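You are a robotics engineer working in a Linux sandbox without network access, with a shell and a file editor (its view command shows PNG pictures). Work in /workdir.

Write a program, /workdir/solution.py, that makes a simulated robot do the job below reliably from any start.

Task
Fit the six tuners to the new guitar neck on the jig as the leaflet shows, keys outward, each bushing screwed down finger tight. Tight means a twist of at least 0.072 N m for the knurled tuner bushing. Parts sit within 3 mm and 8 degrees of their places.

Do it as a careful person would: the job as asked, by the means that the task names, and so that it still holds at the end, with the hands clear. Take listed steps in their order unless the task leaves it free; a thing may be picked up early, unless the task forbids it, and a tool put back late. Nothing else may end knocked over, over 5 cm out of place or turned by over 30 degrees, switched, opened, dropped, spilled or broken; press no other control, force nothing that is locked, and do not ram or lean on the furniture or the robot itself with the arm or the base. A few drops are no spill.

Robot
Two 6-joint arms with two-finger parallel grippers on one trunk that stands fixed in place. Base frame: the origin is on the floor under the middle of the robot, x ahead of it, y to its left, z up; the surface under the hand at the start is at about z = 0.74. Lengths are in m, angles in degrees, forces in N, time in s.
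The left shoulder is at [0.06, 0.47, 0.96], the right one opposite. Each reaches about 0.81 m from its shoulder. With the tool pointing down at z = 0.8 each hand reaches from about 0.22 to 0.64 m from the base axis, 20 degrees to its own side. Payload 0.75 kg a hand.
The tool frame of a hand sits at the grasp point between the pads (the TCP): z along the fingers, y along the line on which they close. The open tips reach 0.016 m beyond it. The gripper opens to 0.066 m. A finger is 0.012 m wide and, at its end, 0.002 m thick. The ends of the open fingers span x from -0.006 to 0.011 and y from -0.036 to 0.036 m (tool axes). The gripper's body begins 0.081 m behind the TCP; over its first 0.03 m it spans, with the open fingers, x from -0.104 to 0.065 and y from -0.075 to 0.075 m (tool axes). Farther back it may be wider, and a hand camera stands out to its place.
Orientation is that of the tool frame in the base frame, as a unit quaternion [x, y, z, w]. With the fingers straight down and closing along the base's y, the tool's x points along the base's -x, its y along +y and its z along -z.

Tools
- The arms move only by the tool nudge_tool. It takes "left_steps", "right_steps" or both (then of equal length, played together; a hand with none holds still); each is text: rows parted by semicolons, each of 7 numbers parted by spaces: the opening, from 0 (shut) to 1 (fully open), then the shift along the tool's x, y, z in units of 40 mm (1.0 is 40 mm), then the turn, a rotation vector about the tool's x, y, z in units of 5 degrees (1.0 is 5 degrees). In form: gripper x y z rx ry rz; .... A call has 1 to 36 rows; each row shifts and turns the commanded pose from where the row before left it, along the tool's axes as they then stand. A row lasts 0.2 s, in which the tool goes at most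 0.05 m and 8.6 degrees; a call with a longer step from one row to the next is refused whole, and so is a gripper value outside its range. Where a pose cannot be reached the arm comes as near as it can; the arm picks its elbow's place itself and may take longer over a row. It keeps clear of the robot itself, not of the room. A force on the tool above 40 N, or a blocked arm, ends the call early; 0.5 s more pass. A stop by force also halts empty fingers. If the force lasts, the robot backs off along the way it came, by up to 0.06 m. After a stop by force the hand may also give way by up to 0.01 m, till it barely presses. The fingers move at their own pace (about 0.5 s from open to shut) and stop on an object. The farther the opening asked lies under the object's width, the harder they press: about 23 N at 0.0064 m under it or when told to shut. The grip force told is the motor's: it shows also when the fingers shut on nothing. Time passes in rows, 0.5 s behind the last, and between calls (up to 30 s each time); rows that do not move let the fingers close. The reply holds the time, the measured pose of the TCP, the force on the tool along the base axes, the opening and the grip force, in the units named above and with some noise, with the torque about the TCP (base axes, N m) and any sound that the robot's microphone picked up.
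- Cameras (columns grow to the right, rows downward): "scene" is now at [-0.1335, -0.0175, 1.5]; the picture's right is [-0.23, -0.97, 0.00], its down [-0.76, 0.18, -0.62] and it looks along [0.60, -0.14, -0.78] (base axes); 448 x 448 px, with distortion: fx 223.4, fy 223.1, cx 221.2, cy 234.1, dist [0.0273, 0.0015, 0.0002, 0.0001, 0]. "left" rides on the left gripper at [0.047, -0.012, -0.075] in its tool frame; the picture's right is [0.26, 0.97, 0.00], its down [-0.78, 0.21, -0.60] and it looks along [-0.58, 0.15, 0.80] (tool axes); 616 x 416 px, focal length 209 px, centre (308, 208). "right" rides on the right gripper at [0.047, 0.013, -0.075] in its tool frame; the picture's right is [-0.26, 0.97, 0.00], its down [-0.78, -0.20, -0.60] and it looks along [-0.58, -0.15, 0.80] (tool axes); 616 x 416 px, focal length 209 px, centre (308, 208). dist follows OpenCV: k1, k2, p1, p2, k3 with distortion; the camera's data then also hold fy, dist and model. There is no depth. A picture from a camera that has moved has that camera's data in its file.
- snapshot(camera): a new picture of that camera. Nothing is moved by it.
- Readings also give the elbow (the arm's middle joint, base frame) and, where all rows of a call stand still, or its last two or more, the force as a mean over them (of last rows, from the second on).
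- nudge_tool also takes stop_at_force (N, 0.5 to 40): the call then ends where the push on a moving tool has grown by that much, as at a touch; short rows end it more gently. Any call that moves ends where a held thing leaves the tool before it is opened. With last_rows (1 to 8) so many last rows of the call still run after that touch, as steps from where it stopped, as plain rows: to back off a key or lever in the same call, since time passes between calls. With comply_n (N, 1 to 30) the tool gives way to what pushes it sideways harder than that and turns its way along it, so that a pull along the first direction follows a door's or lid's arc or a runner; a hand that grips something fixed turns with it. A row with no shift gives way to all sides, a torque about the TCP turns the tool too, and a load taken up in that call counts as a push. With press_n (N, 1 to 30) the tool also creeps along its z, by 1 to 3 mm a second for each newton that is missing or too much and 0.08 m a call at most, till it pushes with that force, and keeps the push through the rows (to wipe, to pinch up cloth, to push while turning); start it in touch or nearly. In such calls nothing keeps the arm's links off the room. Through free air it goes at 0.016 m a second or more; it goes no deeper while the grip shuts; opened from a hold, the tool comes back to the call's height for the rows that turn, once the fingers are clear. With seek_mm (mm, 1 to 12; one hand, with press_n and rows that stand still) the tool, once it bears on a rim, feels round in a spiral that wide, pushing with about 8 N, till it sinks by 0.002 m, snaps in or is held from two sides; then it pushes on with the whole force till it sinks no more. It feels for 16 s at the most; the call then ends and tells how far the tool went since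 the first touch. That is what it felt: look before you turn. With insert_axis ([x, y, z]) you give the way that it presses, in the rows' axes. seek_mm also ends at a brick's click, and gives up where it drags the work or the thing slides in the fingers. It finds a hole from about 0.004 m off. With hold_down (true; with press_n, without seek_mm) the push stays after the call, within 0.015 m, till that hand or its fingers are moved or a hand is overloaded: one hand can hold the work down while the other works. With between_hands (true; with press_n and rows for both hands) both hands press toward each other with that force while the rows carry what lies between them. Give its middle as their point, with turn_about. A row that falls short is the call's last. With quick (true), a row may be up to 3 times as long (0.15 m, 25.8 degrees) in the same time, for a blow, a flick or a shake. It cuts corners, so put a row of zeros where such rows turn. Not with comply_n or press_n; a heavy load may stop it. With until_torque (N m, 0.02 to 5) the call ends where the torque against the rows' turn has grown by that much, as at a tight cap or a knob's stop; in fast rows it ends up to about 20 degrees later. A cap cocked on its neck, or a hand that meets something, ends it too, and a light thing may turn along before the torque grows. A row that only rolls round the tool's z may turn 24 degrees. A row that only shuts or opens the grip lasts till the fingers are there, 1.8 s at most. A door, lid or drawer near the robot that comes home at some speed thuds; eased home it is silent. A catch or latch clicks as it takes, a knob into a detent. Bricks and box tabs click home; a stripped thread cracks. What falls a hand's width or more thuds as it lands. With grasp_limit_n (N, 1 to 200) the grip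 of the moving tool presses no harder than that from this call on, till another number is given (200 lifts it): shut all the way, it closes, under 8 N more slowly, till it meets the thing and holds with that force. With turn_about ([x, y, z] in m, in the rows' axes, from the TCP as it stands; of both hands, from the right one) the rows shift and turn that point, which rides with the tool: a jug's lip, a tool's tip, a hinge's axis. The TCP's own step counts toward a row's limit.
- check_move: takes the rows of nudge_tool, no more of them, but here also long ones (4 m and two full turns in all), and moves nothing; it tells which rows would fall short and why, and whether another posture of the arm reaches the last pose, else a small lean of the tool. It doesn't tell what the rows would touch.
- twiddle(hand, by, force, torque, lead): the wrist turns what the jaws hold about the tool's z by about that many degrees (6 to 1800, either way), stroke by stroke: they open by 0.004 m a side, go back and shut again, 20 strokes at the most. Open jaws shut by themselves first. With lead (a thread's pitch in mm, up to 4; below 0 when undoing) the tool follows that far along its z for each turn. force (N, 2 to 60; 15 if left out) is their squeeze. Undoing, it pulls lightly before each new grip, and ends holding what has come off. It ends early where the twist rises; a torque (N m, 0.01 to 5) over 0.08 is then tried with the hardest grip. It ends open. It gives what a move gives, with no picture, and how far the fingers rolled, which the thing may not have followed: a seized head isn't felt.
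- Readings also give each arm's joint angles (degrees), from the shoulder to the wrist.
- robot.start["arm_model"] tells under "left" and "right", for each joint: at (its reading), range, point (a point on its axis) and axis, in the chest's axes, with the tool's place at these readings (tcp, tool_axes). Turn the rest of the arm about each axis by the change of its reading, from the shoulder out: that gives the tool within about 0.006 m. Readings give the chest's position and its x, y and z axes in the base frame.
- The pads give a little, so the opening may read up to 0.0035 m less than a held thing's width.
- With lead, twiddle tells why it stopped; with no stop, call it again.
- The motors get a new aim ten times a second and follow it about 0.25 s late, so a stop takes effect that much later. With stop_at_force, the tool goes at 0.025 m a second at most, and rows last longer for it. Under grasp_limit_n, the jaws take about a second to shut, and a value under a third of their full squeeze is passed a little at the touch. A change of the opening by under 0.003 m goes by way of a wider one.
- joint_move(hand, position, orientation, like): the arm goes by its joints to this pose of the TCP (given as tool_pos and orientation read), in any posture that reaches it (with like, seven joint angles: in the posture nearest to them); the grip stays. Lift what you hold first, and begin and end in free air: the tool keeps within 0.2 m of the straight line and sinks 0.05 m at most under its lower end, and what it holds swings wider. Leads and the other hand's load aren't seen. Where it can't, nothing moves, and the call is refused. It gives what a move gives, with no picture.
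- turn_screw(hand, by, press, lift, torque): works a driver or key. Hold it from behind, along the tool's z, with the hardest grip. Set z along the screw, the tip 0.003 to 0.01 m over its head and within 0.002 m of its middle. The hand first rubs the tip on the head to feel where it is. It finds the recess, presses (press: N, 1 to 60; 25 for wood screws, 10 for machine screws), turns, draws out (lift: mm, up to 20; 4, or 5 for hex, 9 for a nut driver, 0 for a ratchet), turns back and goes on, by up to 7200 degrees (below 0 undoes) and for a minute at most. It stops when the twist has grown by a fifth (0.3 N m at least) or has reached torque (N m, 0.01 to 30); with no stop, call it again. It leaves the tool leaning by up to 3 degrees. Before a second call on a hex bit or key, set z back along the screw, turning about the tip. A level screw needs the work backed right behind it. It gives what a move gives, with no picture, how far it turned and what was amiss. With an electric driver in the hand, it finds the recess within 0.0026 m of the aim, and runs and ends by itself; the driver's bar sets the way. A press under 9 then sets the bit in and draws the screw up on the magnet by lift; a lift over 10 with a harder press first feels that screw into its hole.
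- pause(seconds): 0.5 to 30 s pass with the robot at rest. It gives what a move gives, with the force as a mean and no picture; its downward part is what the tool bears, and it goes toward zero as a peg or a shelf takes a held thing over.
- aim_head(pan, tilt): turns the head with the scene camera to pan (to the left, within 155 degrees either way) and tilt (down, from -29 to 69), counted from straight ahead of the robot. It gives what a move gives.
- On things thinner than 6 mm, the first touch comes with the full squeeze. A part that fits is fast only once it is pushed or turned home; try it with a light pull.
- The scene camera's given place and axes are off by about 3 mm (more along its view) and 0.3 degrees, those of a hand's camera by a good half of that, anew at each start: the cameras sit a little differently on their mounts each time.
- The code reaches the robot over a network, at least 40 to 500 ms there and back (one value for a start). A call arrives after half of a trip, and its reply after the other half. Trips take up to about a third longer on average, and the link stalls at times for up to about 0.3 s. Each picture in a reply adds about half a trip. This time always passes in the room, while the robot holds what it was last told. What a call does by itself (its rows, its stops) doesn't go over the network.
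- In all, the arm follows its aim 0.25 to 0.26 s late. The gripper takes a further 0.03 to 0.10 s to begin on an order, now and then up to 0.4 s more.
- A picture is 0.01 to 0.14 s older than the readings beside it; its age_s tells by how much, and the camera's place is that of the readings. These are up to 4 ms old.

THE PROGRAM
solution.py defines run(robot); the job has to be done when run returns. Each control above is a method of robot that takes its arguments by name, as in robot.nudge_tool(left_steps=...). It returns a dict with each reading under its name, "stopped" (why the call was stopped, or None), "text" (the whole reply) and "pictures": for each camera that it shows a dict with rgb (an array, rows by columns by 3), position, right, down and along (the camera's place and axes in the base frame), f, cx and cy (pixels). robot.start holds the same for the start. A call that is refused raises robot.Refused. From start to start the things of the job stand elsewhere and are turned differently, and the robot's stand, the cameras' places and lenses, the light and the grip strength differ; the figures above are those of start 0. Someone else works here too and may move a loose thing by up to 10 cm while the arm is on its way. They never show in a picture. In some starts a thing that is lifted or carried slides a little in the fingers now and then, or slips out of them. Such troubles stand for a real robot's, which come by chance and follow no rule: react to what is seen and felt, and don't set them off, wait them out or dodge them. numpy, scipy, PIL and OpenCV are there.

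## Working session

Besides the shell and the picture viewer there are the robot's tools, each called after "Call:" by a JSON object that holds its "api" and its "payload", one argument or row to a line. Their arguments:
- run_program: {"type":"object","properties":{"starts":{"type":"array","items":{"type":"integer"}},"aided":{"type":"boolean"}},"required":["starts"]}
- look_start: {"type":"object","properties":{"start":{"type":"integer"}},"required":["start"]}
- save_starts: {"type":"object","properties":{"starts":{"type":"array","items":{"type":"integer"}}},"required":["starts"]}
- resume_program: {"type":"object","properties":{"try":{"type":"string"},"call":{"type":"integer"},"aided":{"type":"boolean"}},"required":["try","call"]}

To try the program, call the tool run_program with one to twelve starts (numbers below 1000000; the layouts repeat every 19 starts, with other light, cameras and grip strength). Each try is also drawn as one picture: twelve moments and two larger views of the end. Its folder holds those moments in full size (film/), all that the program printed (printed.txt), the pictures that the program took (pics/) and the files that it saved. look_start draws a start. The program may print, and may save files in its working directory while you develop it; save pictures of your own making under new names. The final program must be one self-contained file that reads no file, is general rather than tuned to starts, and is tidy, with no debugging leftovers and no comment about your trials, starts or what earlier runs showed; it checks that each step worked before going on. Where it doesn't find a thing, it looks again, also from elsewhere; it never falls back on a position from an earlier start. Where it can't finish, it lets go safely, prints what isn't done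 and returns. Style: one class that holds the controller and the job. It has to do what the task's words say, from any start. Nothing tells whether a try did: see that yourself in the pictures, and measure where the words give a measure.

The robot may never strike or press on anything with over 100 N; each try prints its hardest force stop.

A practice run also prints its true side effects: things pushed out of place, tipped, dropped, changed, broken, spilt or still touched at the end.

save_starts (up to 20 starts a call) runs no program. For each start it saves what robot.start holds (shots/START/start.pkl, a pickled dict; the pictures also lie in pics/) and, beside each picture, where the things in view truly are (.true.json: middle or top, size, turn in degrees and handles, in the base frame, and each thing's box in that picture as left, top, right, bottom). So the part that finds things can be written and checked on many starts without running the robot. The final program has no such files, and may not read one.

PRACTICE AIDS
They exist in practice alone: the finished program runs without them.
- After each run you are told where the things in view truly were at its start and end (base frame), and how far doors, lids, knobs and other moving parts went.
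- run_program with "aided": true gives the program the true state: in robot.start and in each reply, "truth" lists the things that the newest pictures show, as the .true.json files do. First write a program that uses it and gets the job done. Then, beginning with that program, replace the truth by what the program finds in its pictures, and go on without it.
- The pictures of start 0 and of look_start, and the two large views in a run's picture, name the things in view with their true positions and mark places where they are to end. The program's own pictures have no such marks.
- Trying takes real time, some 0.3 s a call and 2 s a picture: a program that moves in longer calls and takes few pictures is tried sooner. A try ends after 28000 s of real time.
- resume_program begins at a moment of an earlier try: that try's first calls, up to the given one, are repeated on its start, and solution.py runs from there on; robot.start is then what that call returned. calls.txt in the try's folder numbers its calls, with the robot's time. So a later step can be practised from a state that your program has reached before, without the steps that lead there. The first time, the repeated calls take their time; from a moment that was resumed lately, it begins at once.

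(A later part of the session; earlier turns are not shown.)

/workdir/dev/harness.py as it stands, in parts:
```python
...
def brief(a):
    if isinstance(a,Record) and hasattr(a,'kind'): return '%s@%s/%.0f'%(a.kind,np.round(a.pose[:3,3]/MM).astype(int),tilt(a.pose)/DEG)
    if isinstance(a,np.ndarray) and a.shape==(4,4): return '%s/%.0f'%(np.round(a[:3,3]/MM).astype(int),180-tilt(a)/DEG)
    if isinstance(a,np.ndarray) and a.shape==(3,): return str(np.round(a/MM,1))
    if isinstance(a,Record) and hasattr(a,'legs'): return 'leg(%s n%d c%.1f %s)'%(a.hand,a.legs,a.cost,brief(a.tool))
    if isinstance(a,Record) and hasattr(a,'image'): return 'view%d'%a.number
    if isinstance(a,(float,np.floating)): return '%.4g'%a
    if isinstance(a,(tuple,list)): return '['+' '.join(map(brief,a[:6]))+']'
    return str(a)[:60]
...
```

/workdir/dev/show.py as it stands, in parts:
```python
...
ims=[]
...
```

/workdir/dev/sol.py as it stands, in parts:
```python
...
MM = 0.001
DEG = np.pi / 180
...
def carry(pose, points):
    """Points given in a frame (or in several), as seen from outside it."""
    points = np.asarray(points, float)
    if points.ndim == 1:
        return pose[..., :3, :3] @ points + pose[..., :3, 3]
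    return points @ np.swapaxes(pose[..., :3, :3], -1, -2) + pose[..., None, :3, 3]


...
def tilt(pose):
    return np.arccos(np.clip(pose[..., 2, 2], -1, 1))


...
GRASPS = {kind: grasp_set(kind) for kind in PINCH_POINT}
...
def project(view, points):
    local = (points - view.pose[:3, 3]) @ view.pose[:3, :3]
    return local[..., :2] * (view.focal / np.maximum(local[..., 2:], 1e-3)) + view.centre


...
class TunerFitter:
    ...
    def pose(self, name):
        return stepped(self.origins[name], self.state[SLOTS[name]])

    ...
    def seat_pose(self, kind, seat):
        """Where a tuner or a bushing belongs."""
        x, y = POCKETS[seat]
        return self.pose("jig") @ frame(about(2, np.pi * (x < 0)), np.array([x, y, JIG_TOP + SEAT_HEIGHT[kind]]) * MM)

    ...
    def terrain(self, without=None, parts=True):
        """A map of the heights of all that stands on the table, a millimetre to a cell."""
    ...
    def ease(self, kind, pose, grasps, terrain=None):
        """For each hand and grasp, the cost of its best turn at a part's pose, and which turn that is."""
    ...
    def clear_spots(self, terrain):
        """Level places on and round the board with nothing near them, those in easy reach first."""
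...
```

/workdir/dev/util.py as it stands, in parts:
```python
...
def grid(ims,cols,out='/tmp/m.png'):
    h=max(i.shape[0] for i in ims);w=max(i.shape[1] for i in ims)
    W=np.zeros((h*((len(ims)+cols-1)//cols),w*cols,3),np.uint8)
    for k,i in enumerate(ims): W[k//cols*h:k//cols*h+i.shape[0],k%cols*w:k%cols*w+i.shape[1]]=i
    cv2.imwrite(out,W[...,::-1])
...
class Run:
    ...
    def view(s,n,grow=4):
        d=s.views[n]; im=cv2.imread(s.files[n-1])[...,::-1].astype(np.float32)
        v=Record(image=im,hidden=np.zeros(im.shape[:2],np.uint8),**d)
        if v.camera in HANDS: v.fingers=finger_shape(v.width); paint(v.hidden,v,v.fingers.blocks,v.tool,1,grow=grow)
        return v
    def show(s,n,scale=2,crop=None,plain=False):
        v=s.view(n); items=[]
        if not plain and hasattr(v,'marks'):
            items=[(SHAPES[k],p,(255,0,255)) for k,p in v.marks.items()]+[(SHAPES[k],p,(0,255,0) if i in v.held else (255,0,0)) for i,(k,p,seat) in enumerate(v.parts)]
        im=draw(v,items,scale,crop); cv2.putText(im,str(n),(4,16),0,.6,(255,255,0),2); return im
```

```bash
cd /workdir && cat > tools/lg.sh <<'E'
#!/bin/bash
# lg.sh run from to [extra grep -v]
awk -v a=$2 -v b=$3 '$1>=a && $1<=b' /workdir/runs/$1/log.txt | grep -v "arrive\|look \|park\| grip \|rest_part\|^ \[\|forget\|no way\| release\| sink ${4:+\|$4}" | sed 's/  */ /g' | cut -c1-170
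E
chmod +x tools/lg.sh; sed -i "s/    if isinstance(a,Record) and hasattr(a,'legs')/    if isinstance(a,np.ndarray) and a.size>50: return 'map'\n&/" dev/harness.py; tools/lg.sh 019_start41 303 402; echo; tools/lg.sh 019_start52 76 340 "route\|seated\|sight" | sed -n '/insert/,$p' | awk '/insert/{n=0;buf=""} {buf=buf"\n"$0} /MISHAP/{print buf}'
```

```text
 303 633 944 recognise [view95 view96] tuner [541. 284.2 747. ] -> [[512 273 754]/74 0.6273] 
 303 633 945 recognise [view95 view96] bushing [541. 284.2 747. ] -> [[540 295 746]/125 0.372] 
 303 633 953 route tuner@[512 273 754]/106 [ 519 -104 761]/180 -> leg(left n2 c8.2 [494 111 792]/46) 7.3s
 303 633 953 pick tuner@[512 273 754]/106 leg(left n2 c8.2 [494 111 792]/46) [ 519 -104 761]/180
 305 649 961 sight left tuner@[513 270 752]/113 -> 0.008203 [513 270 752]/67 truth [0.523, 0.297, 0.748] yaw 99.0 tilt 106 z [0.732, 0.764]
 305 649 967 fit_one tuner 5
 305 649 973 lose tuner@[513 270 752]/113
 305 649 973 MISHAP fit_one no tuner is within reach
 305 649 973 fit_one tuner 5
 307 665 982 inspect [542.5 285.7 747. ]
 311 671 990 recognise [view99 view100] tuner [542.5 285.7 747. ] -> [[512 273 754]/74 0.6706] 
 311 671 991 recognise [view99 view100] bushing [542.5 285.7 747. ] -> [[540 295 746]/125 0.3891] 
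 311 671 998 route tuner@[512 273 754]/106 [ 519 -104 761]/180 -> leg(left n2 c8.2 [495 116 790]/58) 6.7s
 311 671 998 pick tuner@[512 273 754]/106 leg(left n2 c8.2 [495 116 790]/58) [ 519 -104 761]/180
 313 688 1008 sight left tuner@[513 273 755]/106 -> 0.00139 [513 273 755]/74 truth [0.523, 0.297, 0.748] yaw 99.0 tilt 106 z [0.732, 0.764]
 322 697 1016 measure_grip left view102 2 -> 0.6358 pinch [ 1.4 -0.1 20.4] axis [-98.2 -2.5 -18.8]
 322 697 1022 route tuner@[513 273 755]/106 [ 519 -104 761]/180 left -> leg(left n2 c5.5 [495 122 792]/59) 5.9s
 322 697 1022 set_down left leg(left n2 c5.5 [495 122 792]/59)
 323 710 1033 ! nudge_tool stopped in row 30 (left hand): the held thing left the tool; the commanded pose is now the measured one
 323 710 1033 MISHAP set_down the tuner has slipped out
 323 710 1033 put_aside left
 323 710 1033 lose tuner@[513 273 755]/106
 323 710 1033 fit_one tuner 5
 327 719 1041 inspect [467.5 100.3 759. ]
 331 727 1050 recognise [view104 view105] tuner [467.5 100.3 759. ] -> [[468 94 763]/90 0.5966] 
 331 727 1051 recognise [view104 view105] bushing [467.5 100.3 759. ] -> [[478 99 772]/55 0.4142] 
 331 727 1056 route tuner@[468 94 763]/90 [ 519 -104 761]/180 -> leg(left n2 c5.1 [469 110 772]/2) 5.3s
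 331 727 1056 pick tuner@[468 94 763]/90 leg(left n2 c5.1 [469 110 772]/2) [ 519 -104 761]/180
 333 740 1063 sight left tuner@[468 93 761]/90 -> 0.002537 [468 93 761]/90 truth [0.46, 0.119, 0.763] yaw -49.0 tilt 90 z [0.752, 0.774]
 340 747 1069 measure_grip left view107 2 -> 0.6042 pinch [3.1 0.1 8.6] axis [99. -0.3 13.9]
 340 747 1075 route tuner@[468 93 761]/90 [ 519 -104 761]/180 left -> leg(left n2 c3.9 [470 107 769]/8) 6.6s
 340 747 1075 set_down left leg(left n2 c3.9 [470 107 769]/8)
 342 761 1088 measure_grip left view108 1 -> 0.6379 pinch [3. 0.2 8.1] axis [99.1 -0.8 13.1]
 347 766 1093 fit_one tuner 5
 347 766 1093 route tuner@[479 130 761]/90 [ 519 -103 761]/180 -> leg(right n1 c2.7 [ 519 -112 793]/46) 0.1s
 347 766 1093 pick tuner@[479 130 761]/90 leg(right n1 c2.7 [ 519 -112 793]/46) [ 519 -103 761]/180
 350 776 1101 sight right tuner@[480 130 763]/89 -> 0.00256 [480 130 763]/91 truth [0.483, 0.107, 0.763] yaw 117.0 tilt 90 z [0.752, 0.774]
 359 785 1109 measure_grip right view110 2 -> 0.5846 pinch [ 4.7 -0.1 8.3] axis [ 73.7 -2.1 -67.6]
 359 785 1109 route tuner@[480 130 763]/89 [ 519 -103 761]/180 right -> leg(right n1 c0.3 [ 519 -112 791]/47) 0.1s
 359 785 1109 insert right [ 519 -112 791]/47 5
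 361 792 1116 measure_grip right view111 1 -> 0.7455 pinch [4.9 0.2 9.1] axis [ 75.8 0.2 -65.2]
 367 797 1121 measure_grip right view112 1 -> 0.4627 pinch [4.9 0.2 9.1] axis [ 75.8 0.2 -65.2]
 367 797 1121 measure_grip right view112 2.5 -> 0.428 pinch [4.9 0.2 9.1] axis [ 75.8 0.2 -65.2]
 367 797 1121 measure_grip right view112 4 -> 0.4579 pinch [4.9 0.2 9.1] axis [ 75.8 0.2 -65.2]
 367 797 1121 MISHAP insert the tuner does not sit in the fingers as it should
 367 797 1121 put_aside right
 373 807 1131 lose tuner@[490 130 754]/2
 373 807 1131 fit_one tuner 5
 376 817 1139 inspect [490.8 129.3 759. ]
 380 831 1153 recognise [view114 view115] tuner [490.8 129.3 759. ] -> [[492 130 752]/179 0.8084] 
 380 831 1154 recognise [view114 view115] bushing [490.8 129.3 759. ] -> [[493 134 756]/94 0.4747] 
 380 831 1154 route tuner@[492 130 752]/1 [ 519 -103 761]/180 -> leg(right n1 c3.2 [ 519 -107 797]/51) 0.1s
 380 831 1154 pick tuner@[492 130 752]/1 leg(right n1 c3.2 [ 519 -107 797]/51) [ 519 -103 761]/180
 383 845 1164 sight right tuner@[492 131 752]/0 -> 0.0009102 [492 131 752]/180 truth [0.481, 0.139, 0.772] yaw 61.0 tilt 0 z [0.752, 0.793]
 392 854 1171 measure_grip right view117 2 -> 0.691 pinch [4.5 0. 9.3] axis [-76.8 0.5 -64. ]
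 392 854 1172 route tuner@[492 131 752]/0 [ 519 -103 761]/180 right -> leg(right n1 c0.1 [ 519 -107 798]/50) 0.1s
 392 854 1172 insert right [ 519 -107 798]/50 5
 394 858 1176 measure_grip right view118 1 -> 0.7477 pinch [4.6 0.2 9.6] axis [-76.8 1. -64.1]
 398 861 1180 measure_grip right view119 1 -> 0.7003 pinch [4.7 0.2 9.5] axis [-76.6 0.9 -64.3]
 402 865 1184 seated view120 tuner@[ 518 -102 761]/0 -> [[ 519 -103 761]/180 0.618] (0.2 -0.6 -0.2 | 0.5 0.1 0.3) truth [0.508, -0.102, 0.781] yaw 90.0 tilt 0 z [0.761, 0
 402 865 1184 CHECKPOINT tuners call 402


 304 455 748 MISHAP insert a tuner does not go in
```

```bash
cd /workdir && for d in runs/019_*; do echo -n "${d#runs/019_start}: "; grep -h "recognise" $d/log.txt | sed 's/.*-> .* \([0-9.-]*\)\] *$/\1/' | paste - - | awk '{printf "%.2f/%.2f ",$1,$2}'; echo; done; grep -h seated runs/019_*/log.txt | sed 's/.* \([0-9.]*\)\] (\(.*\)) truth.*/\1 \2/' | tr -d '|' | python -c "
import sys,numpy as np
a=np.loadtxt(sys.stdin); print(len(a),a.mean(0).round(2),a.std(0).round(2),a.min(0),a.max(0))"; grep -h "  !" runs/019_*/log.txt | cut -c15-120 | sed 's/  */ /g' | sort | uniq -c | sort -rn | head
```

```text
38: 0.32/0.91 0.53/0.94 0.81/0.43 0.39/0.94 0.28/0.90 0.71/0.51 0.75/0.40 0.72/0.54 0.71/0.53 0.41/0.92 0.70/0.61 0.34/0.36 0.47/0.73 
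39: 0.75/0.44 0.64/0.51 0.44/0.89 0.78/0.44 0.32/0.89 0.75/0.42 0.38/0.90 0.68/0.52 0.74/0.41 0.41/0.90 0.41/0.96 0.34/0.45 0.38/0.58 0.35/0.89 
40: 0.17/0.79 0.20/0.80 0.22/0.87 0.76/0.44 0.77/0.43 0.73/0.42 0.68/0.40 0.25/0.74 0.31/0.91 0.62/0.42 0.73/0.33 0.30/0.83 
41: 0.70/0.41 0.80/0.45 0.37/0.90 0.28/0.96 0.66/0.44 0.18/0.97 0.77/0.41 0.35/0.79 0.36/0.98 0.73/0.46 0.12/0.45 0.63/0.38 0.29/0.29 0.42/0.56 0.25/0.39 0.16/0.45 0.23/0.59 0.43/0.47 0.29/0.42 0.35/0.31 0.30/0.39 0.43/0.94 0.63/0.37 0.67/0.39 0.60/0.41 0.81/0.47 
42: 0.83/0.47 0.20/0.93 0.35/0.87 0.24/0.90 0.33/0.95 0.74/0.41 0.69/0.50 0.33/0.74 0.61/0.44 0.29/0.90 0.65/0.41 0.70/0.43 
43: 0.24/0.86 0.74/0.43 0.32/0.93 0.25/0.92 0.21/0.93 0.75/0.43 0.74/0.39 0.30/0.96 0.23/0.94 0.63/0.44 0.70/0.37 0.71/0.51 
44: 0.23/0.85 0.26/0.91 0.75/0.39 0.34/0.93 0.24/0.96 0.65/0.41 0.67/0.45 0.36/0.77 0.26/0.97 0.77/0.41 0.72/0.38 0.77/0.38 
46: 0.20/0.80 0.27/0.83 0.29/0.95 0.21/0.78 0.23/0.96 0.33/0.96 0.80/0.44 0.70/0.45 0.68/0.41 0.69/0.40 0.74/0.48 0.74/0.42 
47: 0.65/0.41 0.26/0.91 0.82/0.43 0.29/0.89 0.50/0.74 0.40/0.87 0.76/0.44 0.75/0.38 0.67/0.45 0.34/0.91 0.34/0.93 0.37/0.44 0.31/0.60 0.38/0.60 0.71/0.34 
49: 0.75/0.44 0.28/0.82 0.42/0.92 0.35/0.91 0.24/0.93 0.76/0.43 0.33/0.94 0.68/0.44 0.62/0.58 0.66/0.50 0.37/0.94 0.77/0.41 0.76/0.41 0.76/0.45 0.77/0.47 
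52: 0.65/0.37 0.42/0.93 0.72/0.44 0.39/0.95 0.34/0.93 0.36/0.89 0.65/0.42 0.70/0.44 0.31/0.92 0.74/0.38 0.37/0.38 0.71/0.39 0.33/0.94 0.74/0.50 
54: 0.32/0.83 0.81/0.42 0.76/0.39 0.32/0.96 0.37/0.93 0.46/0.82 0.73/0.43 0.76/0.48 0.72/0.37 0.21/0.88 0.59/0.52 0.29/0.24 0.43/0.46 0.25/0.34 0.48/0.36 0.31/0.92 0.49/0.46 0.60/0.42 0.81/0.40 0.75/0.42 0.67/0.42 0.72/0.57 0.78/0.47 0.77/0.40 0.39/0.44 0.58/0.29 0.82/0.40 0.79/0.45 0.75/0.35 0.58/0.46 
72 [ 0.67  0.03 -0.15 -0.43  0.04 -0.04 -0.12] [0.04 0.53 0.31 0.6  0.45 0.34 0.49] [ 0.5591 -1.2    -1.     -3.5    -1.     -0.8    -1.5   ] [0.7567 1.3    0.5    0.6    1.3    0.8    0.8   ]
      1  ! nudge_tool stopped in row 30 (left hand): the held thing left the tool; the commanded pose is now 
```

```bash
cd /workdir/dev && cat show.py; awk '$1>=311 && $1<=323' ../runs/019_start41/log.txt | cut -c1-150; cat > zoom.py <<'E'
"""zoom.py run cols size half x,y,z|held n np ... : crops round a world point (mm) or the held part."""
from util import *
import sys
R=Run(sys.argv[1]); cols,size,half=int(sys.argv[2]),int(sys.argv[3]),float(sys.argv[4]); ims=[]
for a in sys.argv[6:]:
    n=int(a.rstrip('p')); v=R.view(n)
    if sys.argv[5]=='held' or v.held: c=carry(v.tool,[.0035,0,.022])
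    else: c=np.array(sys.argv[5].split(','),float)*MM
    h=half*MM*v.focal/((c-v.pose[:3,3])@v.pose[:3,2]); im=cv2.resize(R.show(n,size/2/h,(project(v,c),h),a.endswith('p')),(size,size))
    cv2.putText(im,a,(4,16),0,.6,(255,255,0),2); ims.append(im)
grid(ims,cols)
E
python zoom.py 019_start41 4 380 45 520,290,748 93p 93 101p 101 102p 102 112p 112
```

```text
from util import *
import sys
# show.py run cols scale crop(x,y,h or -) n1 n2p ...   (p: plain)
R=Run(sys.argv[1]); cols=int(sys.argv[2]); sc=float(sys.argv[3]); c=sys.argv[4]
ims=[]
for a in sys.argv[5:]:
    im=R.show(int(a.rstrip('p')),sc,None,a.endswith('p'))
    if c!='-':
        x0,y0,x1,y1=(int(int(x)*sc) for x in c.split(',')); im=im[y0:y1,x0:x1].copy(); cv2.putText(im,a,(4,16),0,.6,(255,255,0),2)
    ims.append(im)
grid(ims,cols)
 311  671  987    look 100 left f0.97 b0.99 0.2s
 311  671  990    recognise [view99 view100] tuner [542.5 285.7 747. ] -> [[512 273 754]/74 0.6706] 
 311  671  991    recognise [view99 view100] bushing [542.5 285.7 747. ] -> [[540 295 746]/125 0.3891] 
 311  671  991    MISHAP route there is no way to take a tuner to its place
 311  671  998   route tuner@[512 273 754]/106 [ 519 -104  761]/180 -> leg(left n2 c8.2 [495 116 790]/58) 6.7s
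 311  671  998   pick tuner@[512 273 754]/106 leg(left n2 c8.2 [495 116 790]/58) [ 519 -104  761]/180
 313  688 1008     look 101 left f0.97 b0.99 0.1s
 313  688 1008     rest_part [view101] tuner [512 273 754]/74 [[0.74 0.74 0.74 ... 0.74 0.74 0.74]
 313  688 1008    sight left tuner@[513 273 755]/106 -> 0.00139 [513 273 755]/74 truth [0.523, 0.297, 0.748] yaw 99.0 tilt 106 z [0.732, 0.764]
 314  690 1009    grip left 0.0188 -> True width 18.9 force 0.2
 316  692 1010    arrive left [508 307 767]/28 -> [-0.8 -0.6  0.4] 
 318  694 1012    arrive left [508 307 767]/28 -> [ 0.8 -0.2  0.9] 
 318  694 1012    sink left 0.00871
 320  696 1014    grip left 0 -> True width 4.4 force 32.4
 322  697 1015    look 102 left b0.99 0.1s
 322  697 1016    measure_grip left view102 2 -> 0.6358 pinch [ 1.4 -0.1 20.4] axis [-98.2  -2.5 -18.8]
 322  697 1022   route tuner@[513 273 755]/106 [ 519 -104  761]/180 left -> leg(left n2 c5.5 [495 122 792]/59) 5.9s
 322  697 1022   set_down left leg(left n2 c5.5 [495 122 792]/59)
 323  710 1033      ! nudge_tool stopped in row 30 (left hand): the held thing left the tool; the commanded pose is now the measured one
 323  710 1033    MISHAP set_down the tuner has slipped out
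 323  710 1033  put_aside left
 323  710 1033   lose tuner@[513 273 755]/106
 323  710 1033    forget [478.  143.9 839.8]
 323  710 1033  fit_one tuner 5
```

View /tmp/m.png

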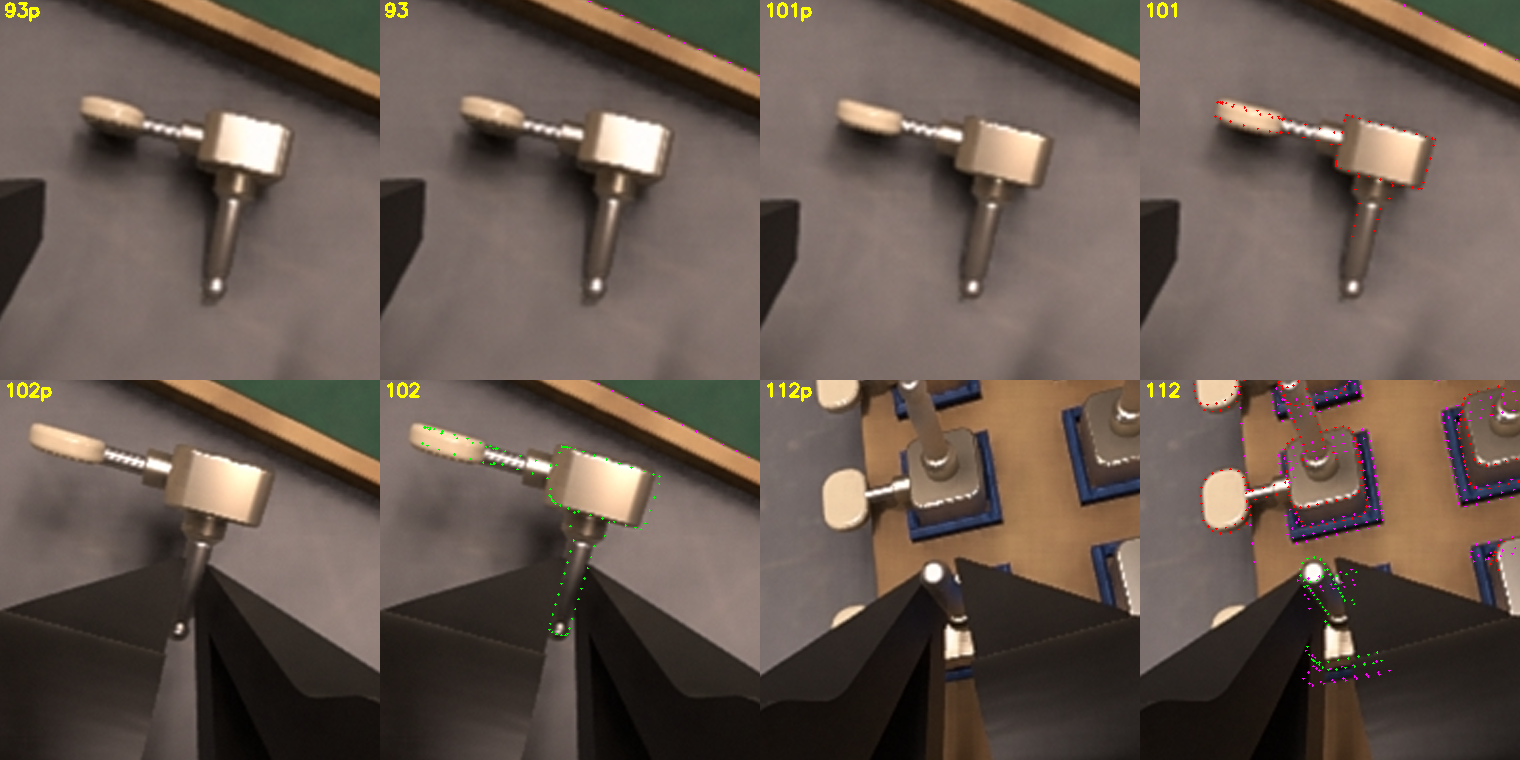

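```bash
cd /workdir && awk '$1>=215 && $1<=306' runs/019_start52/log.txt | grep -v "rest_part\|^ \[\|no way" | sed 's/  */ /g' | cut -c1-120 | tail -n 95 | head -70; tools/lg.sh 019_start54 90 306 "measure\|recognise\|seated" | grep -B3 -A1 "MISHAP" | head -40
```

```text
 216 376 640 grip left 0 -> True width 4.5 force 21.9
 218 377 642 look 64 left b0.99 0.1s
 218 377 642 measure_grip left view64 2 -> 0.7747 pinch [3.6 0. 9.3] axis [ 68.9 -0.3 -72.5]
 218 377 642 route tuner@[404 317 751]/0 [575 2 761]/180 left -> leg(left n1 c0.8 [568 7 793]/44) 0.0s
 218 377 642 insert left [568 7 793]/44 5
 221 387 653 look 65 left j0.76 n0.75 0.2s
 221 387 654 measure_grip left view65 1 -> 0.7319 pinch [ 3.6 -0. 9.3] axis [ 69.7 -0.1 -71.7]
 223 390 656 arrive left [568 7 800]/44 -> [ 0.6 -0.6 0.6] 
 225 391 659 arrive left [568 7 800]/44 -> [-1.6 1. -3.2] 
 227 393 661 arrive left [568 7 800]/44 -> [-0.4 1. -1.5] 
 229 395 663 arrive left [568 7 800]/44 -> [ 0.3 0.1 -0.2] 
 229 395 663 sink left 0.00882
 231 396 666 look 66 left j0.72 n0.74 0.1s
 231 396 667 measure_grip left view66 1 -> 0.7092 pinch [3.5 0.1 9. ] axis [ 69.7 0. -71.7]
 233 397 670 look 67 left j0.77 n0.77 0.2s
 233 397 670 measure_grip left view67 1 -> 0.6798 pinch [3.5 0. 9. ] axis [ 70.1 0.4 -71.3]
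 235 399 673 arrive left [568 7 800]/45 -> [-0. -0.2 -0.3] 
 235 399 673 sink left 0.008728
 237 400 675 look 68 left j0.72 n0.71 0.2s
 237 400 676 measure_grip left view68 1 -> 0.7196 pinch [3.5 0. 8.9] axis [ 69.8 -0. -71.6]
 239 402 678 look 69 left j0.76 n0.80 0.1s
 239 402 679 measure_grip left view69 1 -> 0.7046 pinch [ 3.4 -0. 8.9] axis [ 69.9 -0.1 -71.5]
 241 404 681 arrive left [568 7 800]/44 -> [-0.8 -0.1 -1.1] 
 243 406 683 arrive left [568 7 800]/44 -> [-0.2 -0.2 0.2] 
 243 406 683 sink left 0.009168
 245 406 686 look 70 left j0.72 n0.71 0.2s
 245 406 686 measure_grip left view70 1 -> 0.6725 pinch [ 3.5 -0. 8.9] axis [ 69.6 -0.5 -71.8]
 247 408 689 look 71 left j0.78 n0.78 0.2s
 247 408 690 measure_grip left view71 1 -> 0.7352 pinch [ 3.4 -0. 8.9] axis [ 70.1 -0.2 -71.3]
 249 410 692 arrive left [569 6 800]/45 -> [-0.9 0.2 -1.2] 
 251 412 694 arrive left [569 6 800]/45 -> [ 1.1 -0.6 2.3] 
 253 414 696 arrive left [569 6 800]/45 -> [-0.3 0.4 -1.1] 
 255 415 697 arrive left [569 6 800]/45 -> [ 0.2 0.1 -0.4] 
 255 415 697 sink left 0.008608
 257 416 700 look 72 left j0.74 n0.71 0.1s
 257 416 700 measure_grip left view72 1 -> 0.6642 pinch [ 2.1 -0.1 8.8] axis [ 68.9 0.5 -72.5]
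 259 418 702 look 73 left j0.79 n0.80 0.1s
 259 418 703 measure_grip left view73 1 -> 0.7175 pinch [ 2.1 -0. 8.9] axis [ 68.8 0.7 -72.6]
 261 420 705 arrive left [569 7 801]/43 -> [-0.3 -0.2 0.6] 
 263 422 706 arrive left [569 7 801]/43 -> [ 0.4 -1. 1.9] 
 265 423 708 arrive left [569 7 801]/43 -> [ 0.3 0.6 -0.1] 
 267 425 710 arrive left [569 7 801]/43 -> [ 0.8 -0.5 2.1] 
 269 427 712 arrive left [569 7 801]/43 -> [-0.3 -0.1 -0.2] 
 269 427 712 sink left 0.008881
 271 428 714 look 74 left j0.74 n0.74 0.1s
 271 428 715 measure_grip left view74 1 -> 0.7244 pinch [ 1.9 -0. 9.1] axis [ 68.4 0.7 -72.9]
 273 429 717 look 75 left j0.78 n0.83 0.1s
 273 429 717 measure_grip left view75 1 -> 0.7509 pinch [ 1.7 -0. 9.3] axis [ 68.2 0.3 -73.2]
 275 431 719 arrive left [569 5 802]/43 -> [-0.5 1.3 -2.7] 
 277 433 721 arrive left [569 5 802]/43 -> [ 0.7 0.1 -0. ] 
 279 435 723 arrive left [569 5 802]/43 -> [ 1.2 -1. 2.6] 
 281 437 724 arrive left [569 5 802]/43 -> [ 1.5 -1.4 4.3] 
 283 438 726 arrive left [569 5 802]/43 -> [-1.6 0.8 -3.2] 
 283 438 726 sink left 0.005727
 285 439 728 look 76 left j0.74 n0.77 0.1s
 285 439 728 measure_grip left view76 1 -> 0.7804 pinch [ 1.7 -0. 9.4] axis [ 68.7 0.3 -72.7]
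 287 441 730 look 77 left j0.78 n0.84 0.2s
 287 441 730 measure_grip left view77 1 -> 0.805 pinch [ 1.6 -0.1 9.5] axis [ 68.6 0.3 -72.8]
 289 443 732 arrive left [570 6 802]/43 -> [-1. 1.2 -2.3] 
 291 445 734 arrive left [570 6 802]/43 -> [-1. 0.5 -2.3] 
 293 447 736 arrive left [570 6 802]/43 -> [ 0. -0.4 1.1] 
 293 447 736 sink left 0.01011
 295 448 738 look 78 left j0.73 n0.85 0.2s
 295 448 738 measure_grip left view78 1 -> 0.7622 pinch [1.7 0.1 9.5] axis [ 68. 0.4 -73.3]
 297 449 740 look 79 left j0.78 n0.85 0.1s
 297 449 740 measure_grip left view79 1 -> 0.7678 pinch [1.8 0.1 9.4] axis [ 67.8 0.1 -73.5]
 299 451 743 arrive left [571 5 802]/43 -> [-1.1 -0.1 -1.8] 
 301 453 744 arrive left [571 5 802]/43 -> [ 0.1 -0.2 -0.4] 
 301 453 744 sink left 0.00855
 303 454 746 look 80 left j0.74 0.1s
 136 354 635 lose tuner@[618 270 752]/0
 136 354 635 lose tuner@[535 350 739]/0
 136 354 635 lose tuner@[395 162 753]/97
 136 354 635 MISHAP fit_one no tuner is within reach
 136 354 635 fit_one tuner 2
--
 158 426 749 lose tuner@[511 226 751]/0
 158 426 749 lose tuner@[618 270 752]/0
 158 426 749 lose tuner@[534 350 739]/1
 158 426 749 MISHAP fit_one no tuner is within reach
 158 426 749 fit_one tuner 2
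--
 180 505 841 lose tuner@[511 226 751]/0
 180 505 841 lose tuner@[618 270 752]/0
 180 505 841 lose tuner@[394 162 751]/92
 180 505 841 MISHAP fit_one no tuner is within reach
 180 505 841 fit_one tuner 2
```

```bash
cd /workdir/dev && python zoom.py 019_start52 4 380 32 held 65p 65 66p 66 68p 68 78p 78; cat > ck.py <<'E'
from util import *
def load(run,tag):
    f=TunerFitter.__new__(TunerFitter); vars(f).update(pickle.load(open(f'/workdir/runs/{run}/ck_{tag}.pkl','rb'))); return f
E
cat > t17.py <<'E'
from ck import *
f=load('019_start54','parts'); T=[p for p in f.parts if p.kind=='tuner']
for p in f.parts: print(p.kind,p.pose[:3,3],tilt(p.pose)/DEG)
terr=f.terrain(); print(np.array(f.clear_spots(terr)), f.pose('board')[:3,3])
G=GRASPS['tuner'].poses
for seat in range(6):
    c,_=f.ease('tuner',f.seat_pose('tuner',seat),G,terr); print(seat,np.isfinite(c).sum(1),c.min(1))
E
python t17.py
```

```text
bushing [0.51  0.054 0.74 ] 0.19792848983281394
tuner [0.511 0.226 0.752] 0.18304338369373446
tuner [0.618 0.27  0.752] 0.2632817279281641
bushing [0.656 0.253 0.752] 0.0670459953126028
bushing [0.582 0.31  0.74 ] 0.16530055877308605
bushing [0.439 0.32  0.756] 179.52314235426923
tuner [0.468 0.364 0.74 ] 0.479787143067988
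tuner [0.649 0.176 0.752] 0.23428657308814296
tuner [0.535 0.35  0.739] 0.4771911633625451
bushing [ 0.499 -0.085  0.739] 0.16829552895126948
tuner [0.395 0.162 0.753] 96.94652466036281
bushing [0.354 0.031 0.739] 0.03418408142725934
[[0.562 0.166 0.752]
 [0.391 0.367 0.74 ]
 [0.642 0.35  0.74 ]
 [0.619 0.399 0.74 ]
 [0.67  0.392 0.74 ]] [0.55  0.205 0.74 ]
0 [80 14] [0.96  2.042]
1 [26 60] [1.643 1.108]
2 [  0 118] [  inf 0.727]
3 [151  60] [0.559 1.03 ]
4 [ 84 129] [0.855 0.636]
5 [ 25 184] [1.478 0.443]
```

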